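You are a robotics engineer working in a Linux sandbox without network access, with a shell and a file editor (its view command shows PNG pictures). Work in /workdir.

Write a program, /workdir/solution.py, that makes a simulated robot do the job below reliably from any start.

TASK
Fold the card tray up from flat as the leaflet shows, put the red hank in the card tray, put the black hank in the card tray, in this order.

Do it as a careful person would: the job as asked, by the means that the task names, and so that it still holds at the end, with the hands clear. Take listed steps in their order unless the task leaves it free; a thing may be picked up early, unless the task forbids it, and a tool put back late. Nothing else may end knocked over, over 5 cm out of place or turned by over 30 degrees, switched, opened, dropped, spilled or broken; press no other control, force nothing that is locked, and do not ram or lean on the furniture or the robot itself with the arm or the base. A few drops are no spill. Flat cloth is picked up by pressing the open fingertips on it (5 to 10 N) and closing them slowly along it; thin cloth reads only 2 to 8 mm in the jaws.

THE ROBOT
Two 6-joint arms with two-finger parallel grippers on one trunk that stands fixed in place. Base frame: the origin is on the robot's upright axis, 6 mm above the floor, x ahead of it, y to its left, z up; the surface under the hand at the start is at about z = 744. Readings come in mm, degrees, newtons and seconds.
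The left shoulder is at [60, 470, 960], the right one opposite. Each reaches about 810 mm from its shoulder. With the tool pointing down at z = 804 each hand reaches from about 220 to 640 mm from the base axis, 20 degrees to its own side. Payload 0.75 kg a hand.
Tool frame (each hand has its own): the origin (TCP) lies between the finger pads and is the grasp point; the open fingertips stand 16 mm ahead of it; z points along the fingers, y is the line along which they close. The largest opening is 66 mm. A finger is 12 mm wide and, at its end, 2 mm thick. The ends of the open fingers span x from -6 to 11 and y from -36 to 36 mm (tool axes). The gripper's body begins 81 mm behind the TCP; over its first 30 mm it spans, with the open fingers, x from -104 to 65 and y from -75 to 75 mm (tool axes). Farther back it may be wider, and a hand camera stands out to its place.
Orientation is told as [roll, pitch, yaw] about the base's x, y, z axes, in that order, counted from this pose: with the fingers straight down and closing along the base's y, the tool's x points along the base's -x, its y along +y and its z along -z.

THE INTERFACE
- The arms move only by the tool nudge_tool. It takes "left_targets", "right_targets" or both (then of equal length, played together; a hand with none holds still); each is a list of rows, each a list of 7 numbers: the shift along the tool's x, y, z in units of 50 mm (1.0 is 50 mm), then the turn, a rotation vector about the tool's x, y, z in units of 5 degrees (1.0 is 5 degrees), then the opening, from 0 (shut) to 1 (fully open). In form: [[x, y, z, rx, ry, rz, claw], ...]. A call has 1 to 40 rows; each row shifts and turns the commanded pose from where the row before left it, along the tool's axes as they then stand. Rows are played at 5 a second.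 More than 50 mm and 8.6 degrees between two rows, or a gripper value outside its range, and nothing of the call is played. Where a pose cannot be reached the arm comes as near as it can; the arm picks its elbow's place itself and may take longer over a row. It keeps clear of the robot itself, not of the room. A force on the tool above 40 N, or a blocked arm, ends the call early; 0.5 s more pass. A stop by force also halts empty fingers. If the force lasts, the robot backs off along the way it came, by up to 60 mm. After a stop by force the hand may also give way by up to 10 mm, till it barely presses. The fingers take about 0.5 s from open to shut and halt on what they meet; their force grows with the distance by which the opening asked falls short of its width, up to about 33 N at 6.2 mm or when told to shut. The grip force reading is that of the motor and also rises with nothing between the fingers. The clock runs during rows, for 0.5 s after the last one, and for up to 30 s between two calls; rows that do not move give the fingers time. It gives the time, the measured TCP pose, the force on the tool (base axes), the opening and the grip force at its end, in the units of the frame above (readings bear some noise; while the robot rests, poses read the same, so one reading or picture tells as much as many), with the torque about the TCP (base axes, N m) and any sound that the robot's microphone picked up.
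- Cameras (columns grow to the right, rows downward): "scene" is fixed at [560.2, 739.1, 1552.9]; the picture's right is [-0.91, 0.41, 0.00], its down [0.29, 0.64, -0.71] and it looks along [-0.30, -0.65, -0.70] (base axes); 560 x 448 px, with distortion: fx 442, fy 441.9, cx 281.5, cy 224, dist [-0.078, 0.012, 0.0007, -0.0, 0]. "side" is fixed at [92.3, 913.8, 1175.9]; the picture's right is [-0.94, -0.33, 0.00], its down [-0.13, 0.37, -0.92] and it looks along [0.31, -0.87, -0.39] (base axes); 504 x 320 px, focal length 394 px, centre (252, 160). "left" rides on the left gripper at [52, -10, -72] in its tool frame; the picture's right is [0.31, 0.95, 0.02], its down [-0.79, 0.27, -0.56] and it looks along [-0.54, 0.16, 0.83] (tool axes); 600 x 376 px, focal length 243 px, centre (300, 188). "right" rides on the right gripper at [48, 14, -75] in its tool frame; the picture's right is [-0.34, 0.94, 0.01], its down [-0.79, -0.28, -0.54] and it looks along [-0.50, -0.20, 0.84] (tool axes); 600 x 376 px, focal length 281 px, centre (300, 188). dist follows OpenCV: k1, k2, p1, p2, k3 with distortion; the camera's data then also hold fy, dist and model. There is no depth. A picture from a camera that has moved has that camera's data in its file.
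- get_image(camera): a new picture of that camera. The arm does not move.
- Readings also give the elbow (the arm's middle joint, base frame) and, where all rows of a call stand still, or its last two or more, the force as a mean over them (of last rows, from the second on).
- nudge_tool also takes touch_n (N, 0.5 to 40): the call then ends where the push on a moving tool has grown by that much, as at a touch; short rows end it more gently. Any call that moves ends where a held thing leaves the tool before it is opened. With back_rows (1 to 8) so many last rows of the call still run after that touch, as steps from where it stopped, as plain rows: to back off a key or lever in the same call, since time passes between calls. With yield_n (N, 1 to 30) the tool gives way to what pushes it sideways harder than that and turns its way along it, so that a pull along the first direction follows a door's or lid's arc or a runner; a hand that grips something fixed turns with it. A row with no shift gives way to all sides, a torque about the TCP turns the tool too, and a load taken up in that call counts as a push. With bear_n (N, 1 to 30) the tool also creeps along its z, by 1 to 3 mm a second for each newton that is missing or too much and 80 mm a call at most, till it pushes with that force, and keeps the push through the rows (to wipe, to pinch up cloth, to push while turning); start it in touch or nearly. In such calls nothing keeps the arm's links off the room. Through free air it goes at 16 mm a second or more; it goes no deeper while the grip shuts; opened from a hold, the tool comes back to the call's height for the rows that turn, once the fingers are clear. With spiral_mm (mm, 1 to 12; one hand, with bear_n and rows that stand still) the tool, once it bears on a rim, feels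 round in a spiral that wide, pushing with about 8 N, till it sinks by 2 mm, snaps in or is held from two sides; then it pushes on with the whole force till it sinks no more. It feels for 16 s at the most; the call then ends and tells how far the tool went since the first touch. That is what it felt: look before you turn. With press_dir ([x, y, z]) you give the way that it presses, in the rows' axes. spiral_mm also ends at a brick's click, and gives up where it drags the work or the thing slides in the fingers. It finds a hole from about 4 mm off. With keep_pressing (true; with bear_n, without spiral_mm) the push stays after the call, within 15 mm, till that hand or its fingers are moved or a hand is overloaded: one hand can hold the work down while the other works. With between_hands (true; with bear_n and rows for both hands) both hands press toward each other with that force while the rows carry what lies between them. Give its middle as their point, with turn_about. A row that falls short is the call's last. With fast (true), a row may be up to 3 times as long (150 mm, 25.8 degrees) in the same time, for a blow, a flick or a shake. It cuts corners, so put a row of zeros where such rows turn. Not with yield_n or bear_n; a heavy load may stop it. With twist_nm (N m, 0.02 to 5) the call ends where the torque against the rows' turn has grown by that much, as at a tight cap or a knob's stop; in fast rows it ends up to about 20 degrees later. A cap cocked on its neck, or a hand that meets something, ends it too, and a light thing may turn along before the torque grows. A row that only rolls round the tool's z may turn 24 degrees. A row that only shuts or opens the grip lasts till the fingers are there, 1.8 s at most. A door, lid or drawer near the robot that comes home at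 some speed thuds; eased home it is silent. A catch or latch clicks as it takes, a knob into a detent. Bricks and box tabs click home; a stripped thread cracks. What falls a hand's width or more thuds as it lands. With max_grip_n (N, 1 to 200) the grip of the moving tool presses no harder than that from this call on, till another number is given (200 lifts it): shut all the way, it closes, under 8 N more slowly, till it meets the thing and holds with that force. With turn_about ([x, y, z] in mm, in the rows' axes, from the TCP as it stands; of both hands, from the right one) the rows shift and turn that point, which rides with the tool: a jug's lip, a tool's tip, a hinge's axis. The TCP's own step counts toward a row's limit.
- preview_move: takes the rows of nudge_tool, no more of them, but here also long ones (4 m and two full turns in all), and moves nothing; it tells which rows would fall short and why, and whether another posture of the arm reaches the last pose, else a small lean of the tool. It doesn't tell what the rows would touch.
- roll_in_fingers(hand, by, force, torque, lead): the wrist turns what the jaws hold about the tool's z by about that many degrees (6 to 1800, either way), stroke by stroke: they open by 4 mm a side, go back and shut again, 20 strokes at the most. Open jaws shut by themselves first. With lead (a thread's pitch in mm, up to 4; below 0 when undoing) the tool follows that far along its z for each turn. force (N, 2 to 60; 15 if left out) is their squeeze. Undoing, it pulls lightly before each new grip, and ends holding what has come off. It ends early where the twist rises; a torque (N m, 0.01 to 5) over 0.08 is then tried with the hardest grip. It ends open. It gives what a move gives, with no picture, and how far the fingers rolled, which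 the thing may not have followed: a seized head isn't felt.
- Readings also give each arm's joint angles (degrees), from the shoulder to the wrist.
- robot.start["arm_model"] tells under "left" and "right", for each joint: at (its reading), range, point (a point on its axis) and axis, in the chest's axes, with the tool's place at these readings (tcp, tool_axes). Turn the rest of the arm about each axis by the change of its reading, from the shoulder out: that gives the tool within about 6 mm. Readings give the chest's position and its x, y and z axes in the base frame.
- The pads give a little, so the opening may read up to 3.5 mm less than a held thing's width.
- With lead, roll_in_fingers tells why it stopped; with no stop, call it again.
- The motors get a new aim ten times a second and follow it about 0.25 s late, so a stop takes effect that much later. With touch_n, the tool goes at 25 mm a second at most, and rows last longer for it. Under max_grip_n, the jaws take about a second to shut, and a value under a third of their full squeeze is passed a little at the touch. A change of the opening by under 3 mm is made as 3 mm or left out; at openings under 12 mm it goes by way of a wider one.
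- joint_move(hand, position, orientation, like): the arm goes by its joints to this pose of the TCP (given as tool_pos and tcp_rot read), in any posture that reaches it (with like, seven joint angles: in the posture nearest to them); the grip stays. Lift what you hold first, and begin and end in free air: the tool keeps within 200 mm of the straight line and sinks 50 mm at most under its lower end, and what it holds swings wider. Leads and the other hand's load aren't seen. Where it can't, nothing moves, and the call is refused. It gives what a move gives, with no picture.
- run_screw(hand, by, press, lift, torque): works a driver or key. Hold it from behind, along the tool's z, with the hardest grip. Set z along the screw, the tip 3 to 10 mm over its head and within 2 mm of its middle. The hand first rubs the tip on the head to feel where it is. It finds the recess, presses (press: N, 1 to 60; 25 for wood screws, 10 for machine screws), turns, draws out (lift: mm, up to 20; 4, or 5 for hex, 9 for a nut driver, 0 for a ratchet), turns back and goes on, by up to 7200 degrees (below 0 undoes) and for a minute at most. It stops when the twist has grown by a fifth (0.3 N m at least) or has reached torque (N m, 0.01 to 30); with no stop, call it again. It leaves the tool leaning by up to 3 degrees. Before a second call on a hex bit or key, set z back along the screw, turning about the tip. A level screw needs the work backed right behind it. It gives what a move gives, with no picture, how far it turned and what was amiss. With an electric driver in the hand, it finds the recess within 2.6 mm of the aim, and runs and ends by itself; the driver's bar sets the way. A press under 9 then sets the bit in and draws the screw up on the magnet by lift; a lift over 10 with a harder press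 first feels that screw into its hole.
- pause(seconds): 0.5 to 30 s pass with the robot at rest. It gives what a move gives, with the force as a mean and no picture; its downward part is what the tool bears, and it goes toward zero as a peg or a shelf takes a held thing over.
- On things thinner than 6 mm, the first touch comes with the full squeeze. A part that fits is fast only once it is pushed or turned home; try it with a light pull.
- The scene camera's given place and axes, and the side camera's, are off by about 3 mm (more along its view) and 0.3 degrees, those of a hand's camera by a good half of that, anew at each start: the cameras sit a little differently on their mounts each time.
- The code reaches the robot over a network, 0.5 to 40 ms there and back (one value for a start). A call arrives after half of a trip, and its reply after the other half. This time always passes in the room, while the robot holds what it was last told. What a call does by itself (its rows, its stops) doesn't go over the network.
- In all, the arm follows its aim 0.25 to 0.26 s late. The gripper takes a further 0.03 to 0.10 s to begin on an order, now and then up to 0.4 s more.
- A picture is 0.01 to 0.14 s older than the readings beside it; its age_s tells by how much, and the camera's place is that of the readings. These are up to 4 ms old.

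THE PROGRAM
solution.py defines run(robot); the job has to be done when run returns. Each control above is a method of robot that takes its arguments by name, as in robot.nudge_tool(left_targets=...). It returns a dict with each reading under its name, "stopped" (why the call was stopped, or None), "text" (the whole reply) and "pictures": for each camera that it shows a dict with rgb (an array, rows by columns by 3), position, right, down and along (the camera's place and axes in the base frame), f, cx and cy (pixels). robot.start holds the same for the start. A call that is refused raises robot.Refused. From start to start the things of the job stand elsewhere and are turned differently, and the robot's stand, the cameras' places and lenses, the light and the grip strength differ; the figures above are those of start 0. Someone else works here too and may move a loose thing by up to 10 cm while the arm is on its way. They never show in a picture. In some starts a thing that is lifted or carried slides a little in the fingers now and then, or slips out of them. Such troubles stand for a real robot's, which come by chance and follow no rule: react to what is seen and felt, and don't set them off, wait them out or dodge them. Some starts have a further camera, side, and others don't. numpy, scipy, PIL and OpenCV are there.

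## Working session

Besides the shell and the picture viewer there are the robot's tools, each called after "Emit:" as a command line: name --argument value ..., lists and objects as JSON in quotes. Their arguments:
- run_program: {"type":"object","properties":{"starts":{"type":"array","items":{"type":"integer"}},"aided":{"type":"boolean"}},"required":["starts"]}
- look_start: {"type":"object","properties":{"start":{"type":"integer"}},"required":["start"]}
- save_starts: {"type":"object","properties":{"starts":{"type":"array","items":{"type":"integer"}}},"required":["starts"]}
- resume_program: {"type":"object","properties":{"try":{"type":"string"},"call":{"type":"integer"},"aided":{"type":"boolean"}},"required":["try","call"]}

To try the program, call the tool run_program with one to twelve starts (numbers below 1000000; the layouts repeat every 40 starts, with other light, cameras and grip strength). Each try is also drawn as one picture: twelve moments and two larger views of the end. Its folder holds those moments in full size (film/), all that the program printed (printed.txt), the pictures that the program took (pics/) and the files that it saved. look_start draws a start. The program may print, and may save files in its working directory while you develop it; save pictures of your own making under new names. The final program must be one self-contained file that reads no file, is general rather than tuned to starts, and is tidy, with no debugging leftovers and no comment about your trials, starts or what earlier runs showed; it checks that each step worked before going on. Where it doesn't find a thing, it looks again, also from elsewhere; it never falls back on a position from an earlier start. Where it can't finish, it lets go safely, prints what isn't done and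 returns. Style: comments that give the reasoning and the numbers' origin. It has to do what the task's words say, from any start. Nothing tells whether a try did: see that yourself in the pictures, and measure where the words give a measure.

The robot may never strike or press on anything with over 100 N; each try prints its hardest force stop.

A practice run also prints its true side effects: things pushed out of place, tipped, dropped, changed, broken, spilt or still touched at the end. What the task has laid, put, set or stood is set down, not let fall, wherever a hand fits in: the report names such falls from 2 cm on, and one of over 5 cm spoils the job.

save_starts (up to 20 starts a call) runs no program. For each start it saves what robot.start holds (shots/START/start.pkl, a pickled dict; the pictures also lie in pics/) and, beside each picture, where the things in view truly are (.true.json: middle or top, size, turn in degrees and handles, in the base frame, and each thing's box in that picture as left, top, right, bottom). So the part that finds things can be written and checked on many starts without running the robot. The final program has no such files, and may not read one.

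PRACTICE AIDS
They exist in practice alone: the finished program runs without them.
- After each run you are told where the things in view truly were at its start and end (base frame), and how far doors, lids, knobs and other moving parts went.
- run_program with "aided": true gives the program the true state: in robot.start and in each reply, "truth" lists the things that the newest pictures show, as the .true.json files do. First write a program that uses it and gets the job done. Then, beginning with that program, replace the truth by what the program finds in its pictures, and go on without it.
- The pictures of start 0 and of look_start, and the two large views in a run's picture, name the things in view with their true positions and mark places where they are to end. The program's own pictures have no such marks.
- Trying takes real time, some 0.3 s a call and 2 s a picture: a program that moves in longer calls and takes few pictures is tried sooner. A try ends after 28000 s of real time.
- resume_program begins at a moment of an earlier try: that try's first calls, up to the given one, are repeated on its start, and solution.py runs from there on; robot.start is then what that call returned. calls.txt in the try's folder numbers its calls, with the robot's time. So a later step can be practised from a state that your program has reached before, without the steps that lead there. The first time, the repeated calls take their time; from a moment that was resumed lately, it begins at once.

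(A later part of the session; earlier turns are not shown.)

```bash
cd /workdir && cat src/g_plan.py src/h_fold.py
```

```text
# ---------------------------------------------------------------- finding room
# A step's needs are the hands' poses at its extremes, as (end, pose), and points that the card will pass, as
# (None, points). The shoulders are so far apart, and the robot's platform so near, that the tray often has to
# be drawn to another place for a step.

BEST_PLACE = vec(390, 0, 0)  # both arms reach all of the tray there


def wall_needs(x, side, end, along):
    """Prising `along` mm from the middle, toward the working hand. Flat ears may reach under the platform."""
    ears = np.concatenate([folded(x)[EAR[side, each]][0] for each in SIGNS]) + 40 * UP
    return [(-end, holding(x, -end, -25 * side, end * (along - 32))), (end, prising(x, end, side, end * along, 14)),
            (end, sweeping(x, end, side, end * along, 25, 10)), (end, sweeping(x, end, side, end * along, 140)),
            (None, ears)]


def ear_needs(x, end):
    return [(-end, holding(x, -end, *flap_hold(x, -end)))] + [
        (end, straddling(x, end, side, angle, 40)) for side in SIGNS for angle in (0, 145)]


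def flap_needs(x, end, side):
    return [(-end, pinching(x, -end, side, 44)), (end, wedging(x, end, side, -15, 4)),
            (end, wedging(x, end, side, 22, 90))]


def tuck_needs(x, end):
    return [(-end, holding(x, -end, *floor_hold(x, -end))), (end, tucking(x, end, 40, -45)),
            (end, squeezing(x, end, 20, 30))] + [(end, righting(x, end, side, 15)) for side in SIGNS]


def hank_needs(x, end, side):
    return [(end, laying(x, end, side, 48))]


def reach_needs(x):
    return [need for end in SIGNS for need in ear_needs(x, end) + tuck_needs(x, end)]


def stacked(places):
    turns = Rotation.from_euler('z', places[:, 2:], degrees=True).as_matrix()
    return turns, places * (1, 1, 0)


def off_hanks(points, hanks):
    """How far points are from the nearest hank, seen from above. A hank is about 130 by 48 mm."""
    distance = np.full(points.shape[:-1], 1e3)
    for middle, angle in hanks:
        d, axis = points[..., :2] - middle, vec(cos(angle), sin(angle))
        distance = np.minimum(distance, np.linalg.norm(d - np.clip(d @ axis, -42, 42)[..., None] * axis, axis=-1) - 25)
    return distance


def hand_points(p, R, gap):
    """The corners of fingertip, finger, rail and the cameras on either side of the wrist."""
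    half = np.array([(3, gap / 2 + 3, 16), (20, gap / 2 + 17, -18), (-16, gap / 2 + 17, -18), (30, gap / 2 + 29, -54),
                     (-30, gap / 2 + 29, -54), (20, 75, -81), (-20, 75, -81), (20, 75, -110), (-20, 75, -110),
                     (80, 25, -65), (80, 25, -110), (-104, 25, -96), (-104, 25, -140)])
    return np.r_[half, half * (1, -1, 1)] @ R.T + p


def room(x, needs, places, hanks):
    """The least clearance (mm) that a step would have, for each of the tray's places."""
    origin = x.copy()
    origin[PLACE] = 0
    turns, shifts = stacked(places)
    clearances = []
    for end, need in needs(origin):
        points = (hand_points(*need) if end else need) @ turns.transpose(0, 2, 1) + shifts[:, None]
        clearances.append(np.maximum(points[..., 0] - PLATFORM_FRONT, points[..., 2] - PLATFORM_TOP).min(1) - 5)
        clearances.append(np.maximum(off_hanks(points, hanks), 3 * (points[..., 2] - x[3] - 28)).min(1))
        if end:  # the hand also hovers over the pose
            clearances += [to_spare(HAND_AT[end], turns @ need[0] + shifts + up * UP, turns @ need[1]) - less
                           for up, less in ((0, 0), (50, 6))]
    return np.min(clearances, 0)


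def free_places(x, footprint, hanks):
    """Places for the tray, its present one first, and a cost for each in the units of `room`.

    The table is sure to be there only between where the blank and the hanks lay, and toward the leaflet behind
    them. The floor stays within that, and it costs much to go nearer to the leaflet than the blank did.
    """
    steps = np.meshgrid(np.arange(-120, 121, 8), np.arange(-168, 169, 14), np.arange(-40, 41, 4))
    places = x[PLACE] + np.r_[np.zeros((1, 3)), np.stack(steps, -1).reshape(-1, 3)]
    origin = x.copy()
    origin[PLACE] = 0
    turns, shifts = stacked(places)
    corners = (corner_table(folded(origin))[0] @ turns.transpose(0, 2, 1) + shifts[:, None])[..., :2]

    def beyond(points, known, angles):
        ways = np.array([cos(angles), sin(angles)])
        return ((points @ ways).max(1) - (known @ ways).max(0)).max(1)

    behind = beyond(corners, footprint, np.arange(-40, 41, 10))
    table = np.vstack([footprint, footprint + (50, 0)] + [middle for middle, _ in hanks])
    overhang = beyond(corners[:, :4], table, np.arange(0, 360, 2))
    edges = np.concatenate([corners, (corners + np.roll(corners, 1, 1)) / 2], 1)
    free = (overhang < -5) & (behind < 70) & (off_hanks(edges, hanks).min(1) > 10)
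    free &= corners[..., 0].min(1) > PLATFORM_FRONT + 5
    free[0] = True
    cost = 0.15 * np.maximum(behind - 20, 0) + 0.03 * np.linalg.norm((places - BEST_PLACE) * (1, 1, 3), axis=1)
    return places[free], cost[free]


# ---------------------------------------------------------------- folding
# A crease that is held for some seconds keeps about 0.6 of its angle, and none goes past 140 degrees. So walls
# and ears are overbent to 140 and then stand at nearly 85 by themselves.

WALL_UP, EAR_IN, FLAP_UP = 68, 58, 28  # the least angles at which the next step works
HOLD_FORCE = 22  # with it the tray withstands a push of about 11 N


class Folder(Eyes):
    """Folds the tray as the leaflet shows: long walls, ears, end flaps up, end flaps over and in."""

    def __init__(self, robot):
        super().__init__(robot)
        self.locked = set()  # the ends whose tabs have clicked home
        self.in_vain = Counter()  # how often a hand has failed to lift a long wall, by (side, end)

    def go(self, end, pose, rows, step, **options):
        """Move a hand through the poses that a pose function gives for each row of arguments."""
        self.move({HAND_AT[end]: [pose(self.x, end, *row) for row in rows]}, step, **options)

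    def stand_by(self, *ends):
        self.travel({HAND_AT[end]: standing_by(self.x, end) for end in ends}, self.level())

    def approach(self, end, pose, *row):
        """Hover over a pose and look from there: someone may have moved the tray meanwhile."""
        self.travel({HAND_AT[end]: pose(self.x, end, *row)}, self.level())
        if self.look() > 25:
            raise Failed('the tray has moved')

    def make_room(self, needs, options):
        """Choose how to do a step, the earlier option the rather, and draw the tray to where there is room for it."""
        hanks = list(self.hanks.values())
        places, cost = free_places(self.x, self.footprint, hanks)
        grips = [(end, side) for side in SIGNS for end in SIGNS if self.x[WALL[side]] > WALL_UP]

        def worth(needs):  # 4 mm of room are needed, and up to 15 are welcome
            mm = room(self.x, needs, places, hanks)
            return np.minimum(mm - 4, 0) + 0.2 * np.minimum(mm, 15)

        ways = np.array([worth(lambda x: needs(x, *option)) - 0.1 * k for k, option in enumerate(options)])
        best = 0
        if grips:
            handles = np.array([worth(lambda x: [(end, pinching(x, end, side, 44))]) for end, side in grips])
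            handles = np.minimum(handles, handles[:, :1])
            score = ways.max(0) + 0.25 * worth(reach_needs) * (len(self.locked) < 2) - cost
            score[1:] += np.minimum(handles.max(0), 0)[1:] - 3
            best = score.argmax()
            if best:
                self.draw(*grips[handles[:, best].argmax()], places[best])
        return options[ways[:, best].argmax()]

    def pinch(self, end, side):
        self.go(end, pinching, [(side, 44, -15), (side, 44, 10), (side, 20)] + [(side, 0)] * 4, 10)
        if not 0.8 < self.opening(HAND_AT[end]) < 6:
            raise Failed('the long wall is not between the fingers')

    def unpinch(self, end, side):
        self.ease(HAND_AT[end])
        self.go(end, pinching, [(side, 30), (side, 30), (side, 40, -20)], 10)

    def draw(self, end, side, place):
        """Draw the tray over the table by a standing wall."""
        self.stand_by(-end)
        self.approach(end, pinching, side, 44)
        self.pinch(end, side)
        self.x[PLACE] = place
        self.go(end, pinching, [(side, 0)], 8)
        self.unpinch(end, side)
        self.stand_by(end)
        self.look()

    def holds(self, hand):
        return hand + '_still pressing with' in self.reply and self.force(hand)[2] > HOLD_FORCE / 2

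    def hold(self, end, across, along, lean=25, brace=0.0):
        """Press the card down with shut fingers, and lean against a coming push with `brace` N across the tray."""
        hand = HAND_AT[end]
        if self.holds(hand) and np.linalg.norm(to_tray(self.x, self.tip(hand)) - (across, along, 0)) < 20:
            return
        if end * (along - to_tray(self.x, self.tip(HAND_AT[-end]))[1]) < 130 or self.holds(HAND_AT[-end]):
            self.stand_by(-end)
        self.approach(end, holding, across, along, lean)
        self.go(end, holding, [(across, along, lean)], 12)
        way = self.give(hand) @ -UP
        self.bear(hand, -HOLD_FORCE * UP, way, 0 * UP, 8)
        self.bear(hand, -HOLD_FORCE * UP, way, self.sideways(hand, rot_z(self.x[2])[:, 0] * brace), 8,
                  keep_pressing=True)
        if not self.holds(hand) or to_tray(self.x, self.tip(hand))[2] > 12:
            raise Failed('the tray is not held down')

    def most_push(self, end, along):
        """The hardest push (N) across the tray that a hand can give, `along` mm from the middle toward it."""
        return MOST_TWIST / max(1, abs(end * to_tray(self.x, shoulder(HAND_AT[end]))[1] - along))

    def raise_wall(self, *sides):
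        options = [(side, end, along) for side in sides for along in (45, 70, 15, -15, -45, -75) for end in SIGNS]
        options.sort(key=lambda option: (self.in_vain[option[:2]], self.most_push(*option[1:]) < 16))
        side, end, along = self.make_room(wall_needs, options)
        for push in (14, 14, 16, 18, 18, 18):
            if self.x[WALL[side]] < 20 or self.unsure:
                self.hold(-end, -25 * side, end * (along - 32), brace=7 * side)
                self.approach(end, prising, side, end * along, 14)
            if self.x[WALL[side]] >= 20:  # a fingertip fits behind the edge
                break
            self.prise(end, side, end * along, min(push, self.most_push(end, along)))
        else:
            self.in_vain[side, end] += 1
            raise Failed('the edge of the long wall would not lift')
        self.hold(-end, -10 * side, end * (along - 80), brace=3 * side)
        self.sweep(end, side, end * along)
        self.stand_by(end)
        self.look()

    def prise(self, end, side, along, push):
        """Lift a wall's edge by friction: push it toward its crease, and carry it up along its arc.

        A finger cannot get under card that lies flat. The first lift breaks the stiff crease; the wall then
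        rests at some degrees, and the next lift has a better hold and goes higher.
        """
        hand, finger, height, start = HAND_AT[end], end * side, self.x[SIZE[2]], max(0, self.x[WALL[side]])
        push, goal = (push, 24) if start < 4 else (push / 2, 50)

        def way(angle):
            return rot_z(self.x[2]) @ outward(side, angle)

        def press(angle, by):
            # The waist's share of the push is set by its lead; the robot keeps up the share along the arm.
            force = 3.5 * way(angle + 90) - push * way(angle)  # some 3.5 N bend the crease
            by, radial = by + self.sideways(hand, force), np.cross(self.across(hand), UP)
            if abs(force @ radial) > 0.3 * push:
                self.bear(hand, 0.85 * force, radial * (force @ radial), by, 5)
            else:
                self.shift(hand, by, 5)

        self.go(end, prising, [(side, along, 14, 8)], 12)
        self.go(end, prising, [(side, along, 7, 3)], 4)
        self.go(end, prising, [(side, along, 2, 1), (side, along, 0, -1)], 3)
        edge = self.tip(hand, finger)
        self.expect(WALL[side], start)
        self.shift(hand, self.give(hand) @ (-2 * UP - 3 * way(0)), 4)
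        self.shift(hand, self.sideways(hand, -0.7 * push * way(0)), 6)
        press(0, 0 * UP)
        crease, angle = self.tip(hand, finger) - height * way(start), start
        for _ in range(18 if (edge - self.tip(hand, finger)) @ way(0) < 18 else 0):
            press(angle + 3, (5 if angle < 20 else 8) * way(angle + 93))
            arm = self.tip(hand, finger) - crease
            angle = np.degrees(np.arctan2(arm[2], arm @ way(0)))
            if arm @ way(angle) < 0.8 * height or self.force(hand)[2] < -12:  # slipped over the edge, or caught
                break
            if angle > goal:
                self.wait(4)
                self.expect(WALL[side], 0.55 * angle)
                self.shift(hand, self.sideways(hand, 0 * UP) + 12 * way(0) - 5 * UP, 12)
                break
        self.move({hand: [shifted(self.pose(hand), 12 * way(angle) + 5 * UP)]}, 5)

    def sweep(self, end, side, along):
        """Overbend a long wall whose edge is off the table."""
        start = min(self.x[WALL[side]], 80)
        self.approach(end, sweeping, side, along, start, 10)
        self.go(end, sweeping, [(side, along, start, 10)], 12)
        self.go(end, sweeping, [(side, along, start), (side, along, start + 12)], 6)
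        self.expect(WALL[side], 83)
        for ear in (EAR[side, -1], EAR[side, 1]):
            self.x[ear], self.drift[ear] = -6, 4  # they meet the flaps, and are bent back a little
        for angle in (*np.arange(start + 26, 110, 17), 120, 135, 141, 142):
            self.go(end, sweeping, [(side, along, angle)], 5, firm=True)
        self.wait(8)
        self.go(end, sweeping, [(side, along, 110), (side, along, 80, 8)], 8)

    def turn_ear(self, end, side):
        """Turn an ear in between the fingers. Merely pushed, it would fold its wall instead."""
        hand, height = HAND_AT[end], self.x[SIZE[2]]
        self.make_room(ear_needs, [(end,)])
        self.hold(-end, *flap_hold(self.x, -end))
        start = np.clip(self.x[EAR[side, end]], 0, 90)
        self.approach(end, straddling, side, start, 48)
        self.expect(EAR[side, end], start)
        self.go(end, straddling, [(side, start, 48, height + 15), (side, start, 48, height - 10), (side, start, 20)]
                + [(side, angle, 6) for angle in start + np.arange(0, 46, 15)], 10)
        self.go(end, straddling, [(side, angle, 6) for angle in np.linspace(start + 45, 120, 6)[1:]], 10)
        self.go(end, straddling, [(side, 135, 6)], 8)
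        self.go(end, straddling, [(side, 142, 0)] * 3, 8)
        if self.opening(hand) > 0.8:
            self.expect(EAR[side, end], 82)
            self.wait(5)
        self.go(end, straddling, [(side, 140, 14), (side, 135, 14), (side, 120, 18), (side, 100, 24), (side, 85, 30),
                                  (side, 85, 30, height + 25), (side, 85, FULL_GAP, height + 50)], 12)
        self.look()

    def raise_flap(self, end):
        """One hand rolls the tray up by a long wall, so that a finger of the other gets under the flap's hem."""
        hand, other = HAND_AT[end], HAND_AT[-end]
        side = self.make_room(flap_needs, [(end, side) for side in SIGNS])[1]
        self.travel({hand: wedging(self.x, end, side, -15, 4)}, self.level())
        self.approach(-end, pinching, side, 44)
        self.pinch(-end, side)
        self.go(end, wedging, [(side, -15, 4)], 12)
        self.x[WALL[side]] = 86
        self.expect(OUTER[end], 40)
        self.go(-end, pinching, [(side, 0, 25, roll) for roll in (0, 8, 16)], 8)
        self.go(end, wedging, [(side, 16, 5)], 8)
        self.go(-end, pinching, [(side, 0, 25, roll) for roll in (8, 0)], 8)
        self.shift(other, self.give(other) @ UP * -16, 5)
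        self.go(end, wedging, [(side, 22, angle) for angle in range(12, 93, 10)], 8)
        self.wait(5)
        self.go(end, wedging, [(side, 22, 70), (side, 22, 55), (side, 22, 42), (side, -25, 42)], 10)
        self.unpinch(-end, side)
        self.stand_by(end)
        self.look()

    def close_end(self, end):
        """Stand the flap up, roll its inner wall over the ears, and squeeze till the tabs click into the floor."""
        hand, height = HAND_AT[end], self.x[SIZE[2]]
        self.make_room(tuck_needs, [(end,)])
        self.hold(-end, *floor_hold(self.x, -end))
        for side in SIGNS:
            # The ear of a wall that leans out by over 10 degrees sticks up, and jams the inner wall.
            if self.x[WALL[side]] < 85 and not self.locked:
                self.approach(end, righting, side, 22)
                self.go(end, righting, [(side, 12 + height * cos(self.x[WALL[side]]))], 12)
                self.go(end, righting, [(side, 0)], 5)
                self.go(end, righting, [(side, 0)] * 2, 5, firm=True)
                self.wait(2)
                self.go(end, righting, [(side, 14)], 5)
        outer, folded_by = self.x[OUTER[end]], self.x[TOP[end]] + self.x[INNER[end]]
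        entry = outer - 14, outer - 104 + folded_by, height + 8
        self.approach(end, tucking, *entry)
        self.go(end, tucking, [entry], 12)
        for crease in (OUTER[end], TOP[end], INNER[end]):
            self.expect(crease, 50)
        self.go(end, tucking, [(a, a - 85) for a in np.linspace(outer + 3, 88, 4)] + [(91, 20), (91, 45)], 10)
        self.go(end, tucking, [(89, 65, 41)], 6)
        self.clicks = 0
        # The finger slides toward the crease as it pushes, so that the ears are pressed down, not inward.
        for row in ((85, 80, 38), (85, 95, 34), (85, 110, 30), (86, 125, 28), (88, 145, 30), (89, 150, height - 12)):
            self.go(end, tucking, [(*row, True)], 6)
            if np.linalg.norm(self.force(hand)) > 28:
                raise Failed('the inner wall jams')
        # The tabs scrape over the floor for the last 20 degrees, and only slide if the fingers rise meanwhile.
        for row in ((20, 24), (22, 19), (24, 14), (25, 10), (25, 0), (25, 0)):
            self.go(end, squeezing, [row], 1)
        for up in (25, 21, 17, 13):  # a light grip, stroking down, draws the tabs into their slots
            if self.clicks < 2:
                self.go(end, squeezing, [(up, 0)], 1, max_grip_n=8)
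        self.ease(hand)
        self.open(hand, 18)
        self.go(end, squeezing, [(25, 18), (height + 20, 24)], 8)
        if self.clicks:
            for crease in (OUTER[end], TOP[end], INNER[end]):
                self.expect(crease, 90)
        self.stand_by(end)
        self.look()
        if self.x[OUTER[end]] > 80 and self.x[TOP[end]] + self.x[INNER[end]] > 160:
            self.locked.add(end)
            creases = [OUTER[end], TOP[end], INNER[end], EAR[-1, end], EAR[1, end], *WALL.values()]
            self.x[creases], self.drift[creases] = 89, 0
            self.seat(end)

    def seat(self, end):
        """Press on a closed end, so that its tabs go fully into their slots."""
        hand = HAND_AT[end]
        self.stand_by(-end)
        self.approach(end, seating, 12)
        self.go(end, seating, [(12,), (5,)], 6)
        self.bear(hand, -12 * UP, self.give(hand) @ -UP, 0 * UP, 14)
        self.stand_by(end)
```

```bash
cd /workdir && cat src/i_pack.py dev/trace.py mk.py o.sh s.sh dev/show2.py dev/off.py; ls runs | tail -30
```

```text
# ---------------------------------------------------------------- the whole job

class Packer(Folder):
    """Folds the tray and lays the hanks in it."""

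    def __init__(self, robot):
        super().__init__(robot)
        self.packed = {}  # colour -> where that hank lies in the tray (tray axes)

    def in_tray(self, colour):
        """Note a hank as packed if it was last seen with both ends inside the walls."""
        middle, heading = self.hanks[colour]
        ends = to_tray(self.x, vec(*middle, 0) + np.outer(SIGNS, 52 * rot_z(heading)[:, 0]))
        if (abs(ends[:, :2]) < self.x[SIZE][1::-1] / 2 - 10).all():
            self.packed[colour] = ends.mean(0)
            del self.hanks[colour]
        return colour in self.packed

    def pack(self, colour):
        self.seek(colour)
        self.look()
        if self.in_tray(colour):
            return
        end = 1 if self.hanks[colour][0][1] > 0 else -1
        hand = HAND_AT[end]
        sides = [-1 if place[0] > 0 else 1 for place in self.packed.values()] or [1, -1]
        side = self.make_room(hank_needs, [(end, side) for side in sides])[1]
        self.park(HAND_AT[-end])
        self.pick(end, colour)
        width = self.opening(hand)
        self.travel({hand: laying(self.x, end, side, width)[:2] + (0,)}, self.level(), carrying=True)
        if self.look() > 8:
            self.travel({hand: laying(self.x, end, side, width)[:2] + (0,)}, self.level(), carrying=True)
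        goal = laying(self.x, end, side, width)[:2] + (0,)
        self.move({hand: [shifted(goal, 28 * UP)]}, 10, carrying=True)
        for touch in (6, 10):  # the first touch may be no more than a brush against the wall
            if self.pose(hand)[0][2] > goal[0][2] + 3:
                self.move({hand: [goal]}, 5, carrying=True, touch_n=touch)
        self.open(hand, width + 12)
        self.hanks[colour] = self.tip(hand)[:2], self.x[2] + 90
        self.back_out(hand)
        self.seek(colour)
        self.look()
        if not self.in_tray(colour):
            raise Failed(f'the {colour} hank does not lie inside the walls')

    def pick(self, end, colour):
        hand = HAND_AT[end]

        def grip():
            poses = [grasping(self.x, end, self.hanks[colour], spin, lean) for lean in (0, 10, 20, 30) for spin in (0, 180)]
            # Upright if that is in reach, and with the bulkier side of the hand away from the leaflet.
            leaflet = unit(self.footprint.mean(0) + (280, 0) - self.hanks[colour][0])
            return max(poses, key=lambda pose: min(15, room(self.x, lambda x: [(end, pose)], np.zeros((1, 3)), [])[0])
                       - 100 * pose[1][2, 2] + pose[1][:2, 0] @ leaflet)

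        for _ in range(3):  # a last look from just above it; the camera looks backward
            before, pose = self.hanks[colour][0], lifted(grip(), self.level())
            self.travel({hand: reachable(hand, shifted(pose, 30 * pose[1][:, 0]))}, self.level())
            if not self.spot(colour, self.shoot(hand)):
                raise Failed(f'the {colour} hank is not where it was seen')
            if np.linalg.norm(self.hanks[colour][0] - before) < 20:
                break
        self.move({hand: [lifted(grip(), self.level()), lifted(grip(), self.x[3] + 45)]}, 12)
        self.move({hand: [grip()]}, 6, touch_n=8)
        self.open(hand, 0)
        if not 25 < self.opening(hand) < 60 or self.tip(hand)[2] > self.x[3] + 22:
            self.open(hand, FULL_GAP)
            raise Failed(f'the {colour} hank is not between the fingers')

    def back_out(self, hand):
        """Out along the fingers: they taper, so that way they catch on nothing."""
        pose = self.pose(hand)
        rise = np.clip(self.level() - self.tip(hand)[2], 0, 60)
        self.move({hand: [shifted(pose, pose[1][:, 2] * rise / min(pose[1][2, 2], -0.7))]}, 10)

    def let_go(self):
        """After a mishap: stop pushing, set down what is carried, and take the hands off the work."""
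        for hand in sorted(SIDE, key=self.holds):
            with suppress(Failed, self.robot.Refused):
                self.ease(hand)
                if self.carries(hand):
                    drop = self.tip(hand)[2] - self.x[3] - 6
                    self.move({hand: [shifted(self.pose(hand), -drop * UP)]}, 5, touch_n=8)
                if self.opening(hand) > self.gap[hand] + 0.8:
                    self.open(hand, self.opening(hand) + 14)
                self.back_out(hand)
            with suppress(Failed, self.robot.Refused):
                self.stand_by(SIDE[hand])

    def to_do(self):
        """The steps that are left, by what was last seen, in the leaflet's and the task's order."""
        x, steps = self.x, []
        if self.footprint is None:
            steps.append(('find the blank', self.survey, ()))
        flat = [side for side in SIGNS if x[WALL[side]] < WALL_UP]
        if flat:
            begun = [side for side in flat if x[WALL[side]] > 4]
            steps.append((f'raise {len(flat)} long wall(s)', self.raise_wall, begun or flat))
        ends = [end for end in (1, -1) if end not in self.locked]
        steps += [(f'turn in the {HAND_AT[end]} {name} ear', self.turn_ear, (end, side)) for end in ends
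                  for side, name in ((-1, 'front'), (1, 'back')) if x[EAR[side, end]] < EAR_IN and x[OUTER[end]] < 15]
        steps += [(f'raise the {HAND_AT[end]} flap', self.raise_flap, (end,)) for end in ends if x[OUTER[end]] < FLAP_UP]
        steps += [(f'close the {HAND_AT[end]} end', self.close_end, (end,)) for end in reversed(ends)]
        return steps + [(f'put the {colour} hank in', self.pack, (colour,))
                        for colour in ('red', 'black') if colour not in self.packed]

    def work(self):
        """Do the first step that is left, over and over. Each ends with a look, so one that failed comes again."""
        tries, upset = Counter(), False
        while self.to_do() and tries[self.to_do()[0][0]] < 5:
            tries[self.to_do()[0][0]] += 1
            try:
                if upset and self.footprint is not None:
                    self.park()
                    self.look()
                upset = False
                _, step, arguments = self.to_do()[0]
                step(*arguments)
            except (Failed, self.robot.Refused) as why:
                print(f'While trying to {self.to_do()[0][0]}: {why}')
                upset = True
                self.let_go()
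        if self.to_do():
            self.let_go()
            print('Not done: ' + '; '.join(what for what, _, _ in self.to_do()))
        with suppress(Failed, self.robot.Refused):
            self.park()


def run(robot):
    Packer(robot).work()

# ======== dev harness (logs only)
import builtins,pickle,time,traceback
np.set_printoptions(precision=0,suppress=True,linewidth=200)
_out=open('out.txt','w'); _t0=time.time()
def print(*a): builtins.print(*a,file=_out,flush=True)
def I(v): return '['+' '.join(f'{a:.0f}' for a in np.ravel(v))+']'
SH={'front wall':('F',7),'back wall':('B',8),'left front ear':('lf',10),'left back ear':('lb',12),'right front ear':('rf',9),'right back ear':('rb',11),'left outer wall':('Lo',16),'left wall top':('Lt',17),'left inner wall':('Li',18),'right outer wall':('Ro',13),'right wall top':('Rt',14),'right inner wall':('Ri',15)}
class Spy:
    def __init__(s,robot):
        s.robot=robot; s.Refused=robot.Refused; s.start=robot.start; s.T={}; s.log=[]; s.n=N0; s.take(s.start); s.last={}
    def take(s,r):
        for t in r.pop('truth',[]): s.T[t['name']]=t
        if 'left_tool_pos' in r: s.r={k:v for k,v in r.items() if k not in('pictures','truth','text','arm_model')}
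    def __getattr__(s,name):
        def f(**kw):
            r=getattr(s.robot,name)(**kw); s.n+=1; s.take(r)
            if name=='get_image':
                p=dict(r['pictures'][kw['camera']]); p['png']=cv2.imencode('.png',p.pop('rgb'))[1]
                s.log.append(dict(cam=kw['camera'],pic=p,r=s.r,T=dict(s.T),n=s.n,x=s.w.x.copy()))
            else:
                ex=[l for l in r['text'].split('\n') if not l.startswith(('time','left_','right_','chest','left joints','right joints','truth','stops so far')) and 'as much as was asked' not in l]
                if ex: print('   >>',s.n,[e.replace('approached as far as the arm can','')[:150] for e in ex])
            return r
        return f
    def state(s,full=False):
        if 'card tray' not in s.T: return ''
        c=s.T['card tray']; now={v:round(s.T['card tray '+k]['now']) for k,(v,i) in SH.items() if 'card tray '+k in s.T}
        now['|']=f"{c['centre'][0]:.0f},{c['centre'][1]:.0f} y{(c['yaw']+180)%180-90:.0f}"+(f" t{c['tilt']}" if c['tilt'] else '')
        o=' '.join(f'{k}{v}' for k,v in now.items() if (v if full else v!=s.last.get(k,0))); s.last=now
        return o
class Traced(Packer):
    def note(s,tag,h): print(f' {s.robot.n} {h[0]} {tag}',I(to_tray(s.x,s.tip(h))),'f'+I(s.force(h)@rot_z(s.x[2])),f'g{s.opening(h):.1f}',s.robot.state())
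    def go(s,end,pose,rows,step,**k):
        try: Packer.go(s,end,pose,rows,step,**k)
        finally: g=pose(s.x,end,*rows[-1]); s.note(pose.__name__[:5]+I(rows[-1])+' e'+I((s.pose(HAND_AT[end])[0]-g[0])@rot_z(s.x[2])),HAND_AT[end])
    def shift(s,h,by,rows,**k):
        try: Packer.shift(s,h,by,rows,**k)
        finally: s.note('bear' if 'bear_n' in k else 'shift',h)
    def fitted(s,shots,x):
        r=Packer.fitted(s,shots,x); s.fits.append(round(r[1],2)); return r
    def look(s):
        s.fits=[]
        try: return Packer.look(s)
        finally: print(f'look {s.robot.n}',s.fits,I(s.x[:3]),' '.join(f'{v}{s.x[i]:.0f}' for v,i in SH.values() if abs(s.x[i])>.5),' TRUE',s.robot.state(True))
    def spot(s,c,shots):
        r=Packer.spot(s,c,shots); t=s.robot.T.get(c+' hank')
        print('spot',s.robot.n,c,r and (I(s.hanks[c][0]),round(s.hanks[c][1])%180),t and (I(t['centre']),t['yaw']%180,t['tilt'])); return r
    def make_room(s,needs,options):
        r=Packer.make_room(s,needs,options); print('room',needs.__name__,r,I(room(s.x,lambda x:needs(x,*r),s.x[None,PLACE],list(s.hanks.values())))); return r
def _wrap(name):
    def f(s,*a):
        if name in _TOP: SNAPS[s.robot.n]=pickle.dumps({k:v for k,v in s.__dict__.items() if k not in('robot','reply')})
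        print(f"== {name}{I(np.hstack(a)) if a and name not in('pack','pick') else a} call {s.robot.n} t={s.reply['time']:.0f} real={time.time()-_t0:.0f}")
        if name==STOP: raise KeyboardInterrupt
        getattr(Packer,name)(s,*a)
        if name=='survey': print('   ',s.x[:7].round(1).tolist(),s.x[43:].round(1).tolist(),s.robot.T.get('card tray'))
    setattr(Traced,name,f)
_TOP=('survey','raise_wall','turn_ear','raise_flap','close_end','pack'); SNAPS={}
for _n in _TOP+('draw','prise','sweep','pick','let_go'): _wrap(_n)
def run(robot):
    spy=Spy(robot); spy.start.setdefault('pictures',{})
    try:
        w=spy.w=Traced(spy)
        if SNAP: w.__dict__.update(pickle.loads(SNAP))
        experiment(w) if 'experiment' in globals() else w.work()
        print(f"END call {spy.n} t={w.reply['time']:.0f} real={time.time()-_t0:.0f}",spy.state(True))
    except KeyboardInterrupt: pass
    except Exception: print(traceback.format_exc())
    finally: pickle.dump(dict(log=spy.log),open('log.pkl','wb')); pickle.dump(SNAPS,open('snaps.pkl','wb'))
"""python mk.py [stop=STEP] [from=RUN:CALL] [x=dev/file.py] [final]"""
import sys,glob,pickle
o=dict(a.split('=') if '=' in a else (a,1) for a in sys.argv[1:])
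s=''.join(open(f).read() for f in sorted(glob.glob('/workdir/src/*.py')))
if 'final' not in o:
    snap,n=None,0
    if 'from' in o:
        r,n=o['from'].split(':'); n=int(n); snap=pickle.load(open(f'/workdir/runs/{r}/snaps.pkl','rb'))[n]
    s+=f"\nN0={n}; STOP={o.get('stop')!r}; SNAP={snap!r}\n"+open('/workdir/dev/trace.py').read()
    if 'x' in o: s+=open(o['x']).read()
compile(s,'s','exec'); open('/workdir/solution.py','w').write(s)
#!/bin/bash
# o.sh [-v] [run...] : compact log
v=0; [ "$1" = -v ] && { v=1; shift; }
for d in ${@:-$(ls /workdir/runs | tail -1)}; do f=$(ls -d /workdir/runs/$d* | head -1)/out.txt
if [ $v = 1 ]; then sed -E 's/^(look [0-9]+ \[[^]]*\] \[[^]]*\]).*\|/\1 |/' $f | cut -c1-150; else grep -v '^ [0-9]' $f | cut -c1-170; fi; done
#!/bin/bash
# s.sh RUNPREFIX : one-paragraph summary per start
for d in /workdir/runs/$1*; do python3 - $d <<'PY'
import sys,re
o=[]
for l in open(sys.argv[1]+'/out.txt'):
    l=l.rstrip()
    if l.startswith('=='):
        n=re.match(r'== (\w+)',l).group(1); c=re.search(r'call (\d+)',l).group(1)
        o.append({'survey':'S','raise_wall':'W'+c,'prise':'p','sweep':'s','draw':'d','turn_ear':'E'+c,'raise_flap':'F'+c,'close_end':'C'+c,'pack':'P'+c,'pick':'k','let_go':''}[n])
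    elif l.startswith('While'): o.append('<'+l.split(': ',1)[1][:70]+'>')
    elif '>>' in l and 'touch' not in l and 'passed its' not in l: o.append('*'*l.count('click') if 'click' in l else '{'+l[6:90]+'}')
    elif l.startswith(('END','Not','Trace')) or 'Error' in l: o.append('\n   '+l[:130])
print(sys.argv[1].split('_')[-1],' '.join(o))
PY
done
"""python dev/show2.py RUN:n[crbo] ...   (o = true outline)"""
exec(open('/workdir/dev/off.py').read())
def some(run,want):
    """yields log entries with shots, for calls where want(d)"""
    D=pickle.load(open(f'/workdir/runs/{run}/log.pkl','rb'))['log']; pal={}
    for k,d in enumerate(D):
        if want(d) or k<40 or k%7==0:
            p=dict(d['pic']); p['rgb']=cv2.imdecode(p.pop('png'),1); sh=Shot(d['cam'],p,d['r'],pal)
            if want(d): yield dict(d,pic=p,shot=sh)
if __name__=='__main__':
    A=[a.split(':') for a in sys.argv[1:]]; C={}; ims=[]
    for r in {r for r,_ in A}:
        ns={int(a.rstrip('crbo')) for q,a in A if q==r}; C[r]={d['n']:d for d in some(r,lambda d:d['n'] in ns)}
    for r,a in A:
        d=C[r][int(a.rstrip('crbo'))]; sh=d['shot']; im=d['pic']['rgb'].copy()
        if 'o' in a: x=d['x'].copy(); x[7:19]=x_true(d['T'])[7:19]; im=overlay(sh,im,x)
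        cv2.putText(im,r[9:]+':'+a+' '+d['cam'],(4,16),0,.55,(255,255,0)); ims.append(im)
        if a[-1]=='c': ims.append(np.dstack([np.uint8(sh.card*127+128)]*3))
        if a[-1] in 'rb': ims.append(np.dstack([np.uint8(np.clip(sh.cord['red' if a[-1]=='r' else 'black'],0,1)*255)]*3))
    sheet(ims,cols=min(len(ims),4 if len(ims)>6 else 2 if len(ims)==4 else 3),w=450 if len(ims)>6 else 560,h=290 if len(ims)>6 else 360)
import sys,glob,pickle,time
sys.path.insert(0,'/workdir')
from view import load,truth,save,sheet
for _f in sorted(glob.glob('/workdir/src/*.py')): exec(compile(open(_f).read(),_f,'exec'))
np.set_printoptions(precision=1,suppress=True,linewidth=200)
NAMES={'front wall':7,'back wall':8,'right front ear':9,'left front ear':10,'right back ear':11,'left back ear':12,'right outer wall':13,'right wall top':14,'right inner wall':15,'left outer wall':16,'left wall top':17,'left inner wall':18}
def x_true(T):
    x=np.zeros(UNKNOWNS); c=T['card tray']; x[:4]=*c['centre'][:2],(c['yaw']+180)%180-90,c['foot_top_z'][0]; x[4:6]=c['size'][:2]
    P=lambda n:np.array(T['card tray '+n]['pivot'])
    hs=[np.linalg.norm(P(e+' wall top')-P(e+' outer wall')) for e in SIDE if f'card tray {e} wall top' in T and f'card tray {e} outer wall' in T]
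    x[6]=np.mean(hs) if hs else .27*x[4]
    for n,i in NAMES.items():
        if 'card tray '+n in T: x[i]=T['card tray '+n]['now']
    return x
def overlay(shot,rgb,x,k=1,col=(0,0,255)):
    im=cv2.resize(rgb,None,fx=k,fy=k,interpolation=cv2.INTER_CUBIC); cam=shot.camera(x)
    for c,n in folded(x).values():
        if ((c-cam[0])@cam[1][:,2]).min()>10: cv2.polylines(im,[np.round(((shot.project(cam,c+n*1.5)+.5)*k-.5)*8).astype(np.int32)],True,col,1,cv2.LINE_AA,3)
    return im
def runlog(run):
    D=pickle.load(open(glob.glob(f'/workdir/runs/{run}*/log.pkl')[0] if '_' not in str(run) else f'/workdir/runs/{run}/log.pkl','rb'))['log']
    for d in D:
        if 'png' in d['pic']: d['pic']['rgb']=cv2.imdecode(d['pic'].pop('png'),1)
    return D
036_start0
037_start0
038_start0
039_start0
040_start0
041_start0
042_start0
043_start0
044_start0
045_start0
046_start0
047_start0
048_start0
049_start0
050_start0
051_start1
051_start2
051_start3
051_start7
052_start1
053_start1
053_start13
053_start16
053_start17
053_start24
053_start29
053_start37
053_start7
054_start1
055_start1
```

```bash
cd /workdir && bash s.sh 053; awk '/== close_end/{c++} c>=1 && c<=2' runs/053_start13/out.txt | cut -c1-260 | head -120
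```

```text
start1 S W31 p {48 ['stopped in row 6 (left hand): the arm was blocked (hand on something outside); } <stopped in row 6 (left hand): the arm was blocked (hand on something o>  W57 p {74 ['stopped in row 6 (left hand): the arm was blocked (hand on something outside); } <stopped in row 6 (left hand): the arm was blocked (hand on something o>  W83 p {100 ['stopped in row 6 (left hand): the arm was blocked (hand on something outside);} <stopped in row 6 (left hand): the arm was blocked (hand on something o>  W109 p {126 ['stopped in row 6 (left hand): the arm was blocked (hand on something outside);} <stopped in row 6 (left hand): the arm was blocked (hand on something o>  W135 p {152 ['stopped in row 6 (left hand): the arm was blocked (hand on something outside);} <stopped in row 6 (left hand): the arm was blocked (hand on something o>   
   Not done: raise 2 long wall(s); turn in the left front ear; turn in the left back ear; turn in the right front ear; turn in the ri 
   END call 161 t=246 real=236 |453,-138 y25
start13 S W31 p p s W121 p p s E209 E234 E249 E274 F289 F312 C334 C384 <the inner wall jams>  C425 <the inner wall jams>  C463 <stopped in row 3 (right hand): the force on the tool passed its limit >  C500 <the inner wall jams>   
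   Not done: close the right end; close the left end; put the red hank in; put the black hank in 
   END call 539 t=833 real=970 F86 B83 lf83 lb81 rf84 rb82 Lo43 Lt1 Li1 Ro51 Rt38 Ri68 |392,23 y-10
start16 S W31 p {48 ['stopped in row 6 (left hand): the arm was blocked (hand on something outside); } <stopped in row 6 (left hand): the arm was blocked (hand on something o>  W57 p p s W144 d p p s E253 d E291 E306 E331 F346 F369 C391 {422 ['stopped in row 3 (right hand): the held thing left the tool; the commanded pos} {428 ['stopped in row 7 (right hand): the held thing left the tool; the commanded pos} ** C454 ** P502 k P541 k 
   END call 581 t=898 real=1008 F89 B89 lf90 lb90 rf90 rb90 Lo90 Lt84 Li95 Ro90 Rt84 Ri96 |339,25 y6
start17 S W31 p p p {107 ['stopped in row 6 (left hand): the arm was blocked (hand on something outside);} <stopped in row 6 (left hand): the arm was blocked (hand on something o>  W116 p {133 ['stopped in row 6 (left hand): the arm was blocked (hand on something outside);} <stopped in row 6 (left hand): the arm was blocked (hand on something o>  W142 p {159 ['stopped in row 6 (left hand): the arm was blocked (hand on something outside);} <stopped in row 6 (left hand): the arm was blocked (hand on something o>  W168 p {185 ['stopped in row 6 (left hand): the arm was blocked (hand on something outside);} <stopped in row 6 (left hand): the arm was blocked (hand on something o>  W194 p {211 ['stopped in row 6 (left hand): the arm was blocked (hand on something outside);} <stopped in row 6 (left hand): the arm was blocked (hand on something o>   
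   Not done: raise 2 long wall(s); turn in the left front ear; turn in the left back ear; turn in the right front ear; turn in the ri 
   END call 220 t=306 real=314 |341,-12 y43
start24 S W31 p p p p p s W163 d p p p p p p <the edge of the long wall would not lift>  W280 s W309 p s E363 d E401 E416 E441 F456 d F493 d C529 C589 ** C621 <stopped in row 7 (right hand): the force on the tool passed its limit >  C647 <stopped in row 7 (right hand): the force on the tool passed its limit >  C670 <stopped in row 7 (right hand): the force on the tool passed its limit >   
   Not done: close the right end; close the left end; put the red hank in; put the black hank in 
   END call 693 t=1015 real=1162 F90 B88 lf87 lb84 rf90 rb90 Lo43 Lt1 Li1 Ro90 Rt93 Ri86 |390,4 y12
start29 S W31 {39 ['left hand out of reach, : row 7 (row 7: joint 2 at its end (1 is at the shoulde} p p <a place is out of the left arm's reach>  W106 <a place is out of the left arm's reach>  W115 <a place is out of the left arm's reach>  W124 <a place is out of the left arm's reach>  W133 <a place is out of the left arm's reach>   
   Not done: raise 2 long wall(s); turn in the left front ear; turn in the left back ear; turn in the right front ear; turn in the ri 
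   END call 142 t=213 real=209 B24 lf1 |316,-161 y-43
start37 S W31 p p s W119 d <the long wall is not between the fingers>  W136 d <the long wall is not between the fingers>  W152 d <the long wall is not between the fingers>  W168 d <the long wall is not between the fingers>  W184 d <the long wall is not between the fingers>   
   Not done: raise 1 long wall(s); turn in the left front ear; turn in the left back ear; turn in the right front ear; turn in the ri 
   END call 200 t=298 real=281 F73 lf-1 rf-1 |500,-17 y-10
start7 S W31 p p s W114 d p s E199 d E237 E252 E277 F292 F315 C337 {378 ['stopped in row 2 (right hand): the held thing left the tool; the commanded pos} ** C408 ** P459 k {479 ['stopped in row 4 (left hand): the held thing left the tool; the commanded pose} <it slipped out of the fingers>  P488 k P527 k 
   END call 567 t=846 real=942 F89 B89 lf90 lb90 rf90 rb90 Lo90 Lt83 Li96 Ro90 Rt83 Ri96 |325,39 y2
== close_end[-1] call 334 t=540 real=650
room tuck_needs (-1,) [30]
look 339 [0.93] [387 21 -11] F85 B78 lf82 lb85 rf85 rb84 Lo45 Ro47  TRUE F85 B78 lf82 lb81 rf82 rb81 Lo44 Lt1 Li1 Ro45 Rt1 Ri1 |390,24 y-10
 340 l holdi[-32 44 20] e[0 1 -1] [-31 45 5] f[-0 0 1] g0.0 
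 341 l bear [-32 46 2] f[-0 2 21] g0.0 
 342 l bear [-32 46 2] f[-2 -0 20] g0.0 
look 347 [0.87] [388 21 -11] F85 B78 lf82 lb85 rf85 rb84 Lo45 Ro48  TRUE F85 B78 lf82 lb81 rf82 rb81 Lo44 Lt1 Li1 Ro45 Rt1 Ri1 |391,24 y-10
 348 r right[1 25] e[0 -0 -3] [83 -45 48] f[0 0 1] g29.9 
 349 r right[1 0] e[4 -2 -3] [63 -48 47] f[5 5 -2] g30.2 B87 lb84 rb84
 350 r right[1 0] e[3 -3 -1] [61 -48 49] f[5 6 -3] g30.2 B88 lb85 rb86
 352 r right[1 14] e[-7 6 6] [65 -39 56] f[-3 -5 1] g29.9 B85 lb82 rb82
look 357 [0.88] [387 20 -11] F85 B83 lf82 lb85 rf85 rb84 Lo45 Ro46  TRUE F85 B83 lf82 lb81 rf82 rb81 Lo44 Lt1 Li1 Ro45 Rt1 Ri1 |391,24 y-10
 358 r tucki[34 -56 70] e[0 -1 -0] [10 -254 63] f[1 -0 1] g60.5 
 359 r tucki[91 45] e[3 -1 0] [13 -105 86] f[-2 -5 2] g60.2 F82 B80 rf99 rb97 Ro91 Rt26 Ri14
 360 r tucki[89 65 41] e[3 2 3] [13 -96 76] f[-2 -4 2] g60.5 Rt42
 361 r tucki[85 80 38 1] e[-1 -0 -0] [9 -96 63] f[1 0 5] g51.4 rf91 rb94 Ro90 Rt59 Ri13
 362 r tucki[85 95 34 1] e[-1 3 2] [9 -94 60] f[-1 -2 4] g43.7 F83 B81 rf92 rb96 Ro89 Rt71
 363 r tucki[85 110 30 1] e[-1 5 4] [9 -94 57] f[-1 -1 7] g37.3 B82 rf93 Ro90 Rt70 Ri25
 364 r tucki[86 125 28 1] e[-0 -1 -3] [10 -102 48] f[-2 -2 7] g31.1 rf89 rb90 Ro88 Rt69 Ri64
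 365 r tucki[88 145 30 1] e[-1 -0 -0] [9 -101 42] f[-2 -0 6] g26.8 B83 rb89 Rt70 Ri78
 366 r tucki[89 150 50 1] e[0 -2 -3] [10 -98 20] f[-2 -2 3] g34.2 Rt68 Ri87
 367 r squee[20 24] e[0 1 -2] [10 -100 18] f[-1 -1 1] g22.9 rf90 rb90 Ro89 Rt69 Ri95
 368 r squee[22 19] e[-1 -5 -4] [9 -107 18] f[2 6 -4] g18.9 F84 B84 Ro90 Ri107
 369 r squee[24 14] e[-1 1 -1] [9 -104 23] f[0 2 -4] g13.5 Rt67 Ri108
 370 r squee[25 10] e[-2 -1 -1] [8 -108 24] f[3 6 -3] g13.1 Rt66 Ri113 |390,24 y-10
 371 r squee[25 0] e[-2 0 2] [8 -107 27] f[-2 -1 -5] g8.8 Ri114 |390,23 y-10 t1
 372 r squee[25 0] e[-1 1 -1] [9 -107 24] f[-5 -4 0] g8.8 |391,23 y-10
 373 r squee[25 0] e[-1 0 -0] [9 -107 25] f[-1 2 -1] g8.8 
 374 r squee[21 0] e[-1 1 3] [9 -107 24] f[-4 -2 7] g8.8 
 375 r squee[17 0] e[1 1 5] [10 -107 22] f[-5 -4 11] g9.0 
 376 r squee[13 0] e[3 1 2] [13 -107 15] f[-4 -3 12] g9.0 
 377 r shift [13 -107 15] f[-1 -1 1] g8.8 
 378 r shift [12 -107 15] f[-2 -2 2] g17.9 Rt63 Ri111
 379 r squee[82 24] e[1 1 0] [11 -99 83] f[1 1 -3] g24.7 B83 rf83 rb82 Ro51 Rt38 Ri68
look 384 [0.91] [388 20 -11] F84 B83 lf82 lb85 rf85 rb84 Lo45 Ro51 Rt56 Ri52  TRUE F84 B83 lf82 lb81 rf83 rb82 Lo44 Lt1 Li1 Ro51 Rt38 Ri68 |391,23 y-10
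== close_end[-1] call 384 t=611 real=740
room tuck_needs (-1,) [31]
look 389 [0.92] [388 20 -11] F84 B83 lf82 lb85 rf85 rb84 Lo45 Ro51 Rt56 Ri53  TRUE F84 B83 lf82 lb81 rf83 rb82 Lo44 Lt1 Li1 Ro51 Rt38 Ri68 |391,23 y-10
 390 r right[-1 19] e[0 -1 -0] [-77 -46 50] f[0 1 1] g30.2 
 391 r right[-1 0] e[-4 2 0] [-62 -43 50] f[-3 -4 2] g30.4 F87 lf84 rf85 Ro50
 392 r right[-1 0] e[-2 1 0] [-61 -44 50] f[-3 -4 -0] g30.4 F88 lf85 rf86
 394 r right[-1 14] e[7 -3 -2] [-65 -48 48] f[1 4 -1] g30.2 F86 lf83 rf84
look 399 [0.92] [388 20 -11] F85 B83 lf82 lb85 rf85 rb84 Lo45 Ro51 Rt55 Ri53  TRUE F86 B83 lf83 lb81 rf84 rb82 Lo44 Lt1 Li1 Ro50 Rt38 Ri68 |391,23 y-10
 400 r right[1 20] e[-3 1 -1] [75 -44 49] f[-1 -1 0] g30.2 
 401 r right[1 0] e[4 -2 -3] [62 -47 47] f[5 6 -1] g30.4 B87 lb84 rb85
 402 r right[1 0] e[2 -2 -1] [60 -47 49] f[4 5 -3] g30.4 B90 lb87 rb87
 404 r right[1 14] e[-6 6 6] [66 -39 56] f[-2 -4 1] g30.2 B84 lb81 rb82
look 409 [0.92] [388 19 -11] F85 B83 lf82 lb85 rf85 rb84 Lo45 Ro51 Rt55 Ri53  TRUE F86 B83 lf83 lb81 rf84 rb82 Lo44 Lt1 Li1 Ro50 Rt38 Ri68 |391,23 y-10
 410 r tucki[37 55 70] e[-1 -0 1] [9 -131 73] f[1 0 2] g60.5 
 411 r tucki[91 45] e[1 2 1] [11 -103 87] f[-1 -2 1] g60.5 
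 412 r tucki[89 65 41] e[2 2 6] [12 -96 79] f[-1 -4 7] g60.2 lf82 rb87 Ro53 Rt42 Ri74
 413 r tucki[85 80 38 1] e[1 8 18] [12 -87 81] f[-3 -4 22] g52.6 B86 lf83 lb83 rf92 rb105 Lo43 Ro65 Rt48 Ri70
 414 r tucki[85 95 34 1] e[2 9 16] [13 -88 74] f[-5 -7 31] g42.2 B87 lb84 rf93 rb107 Ro66 Ri69
While trying to close the right end: the inner wall jams
== let_go() call 414 t=652 real=788
 415 r shift [12 -87 74] f[-2 -3 10] g43.6 lb83 rf87 rb100 Ro65
 418 l shift [-34 49 3] f[-4 2 1] g0.0 B83 lb81 rf84 rb82 Ro51 Rt38 Ri68
look 425 [0.98] [388 19 -11] F85 B83 lf82 lb85 rf85 rb84 Lo44 Ro52 Rt57 Ri53  TRUE F86 B83 lf83 lb81 rf84 rb82 Lo43 Lt1 Li1 Ro51 Rt38 Ri68 |391,23 y-10
```

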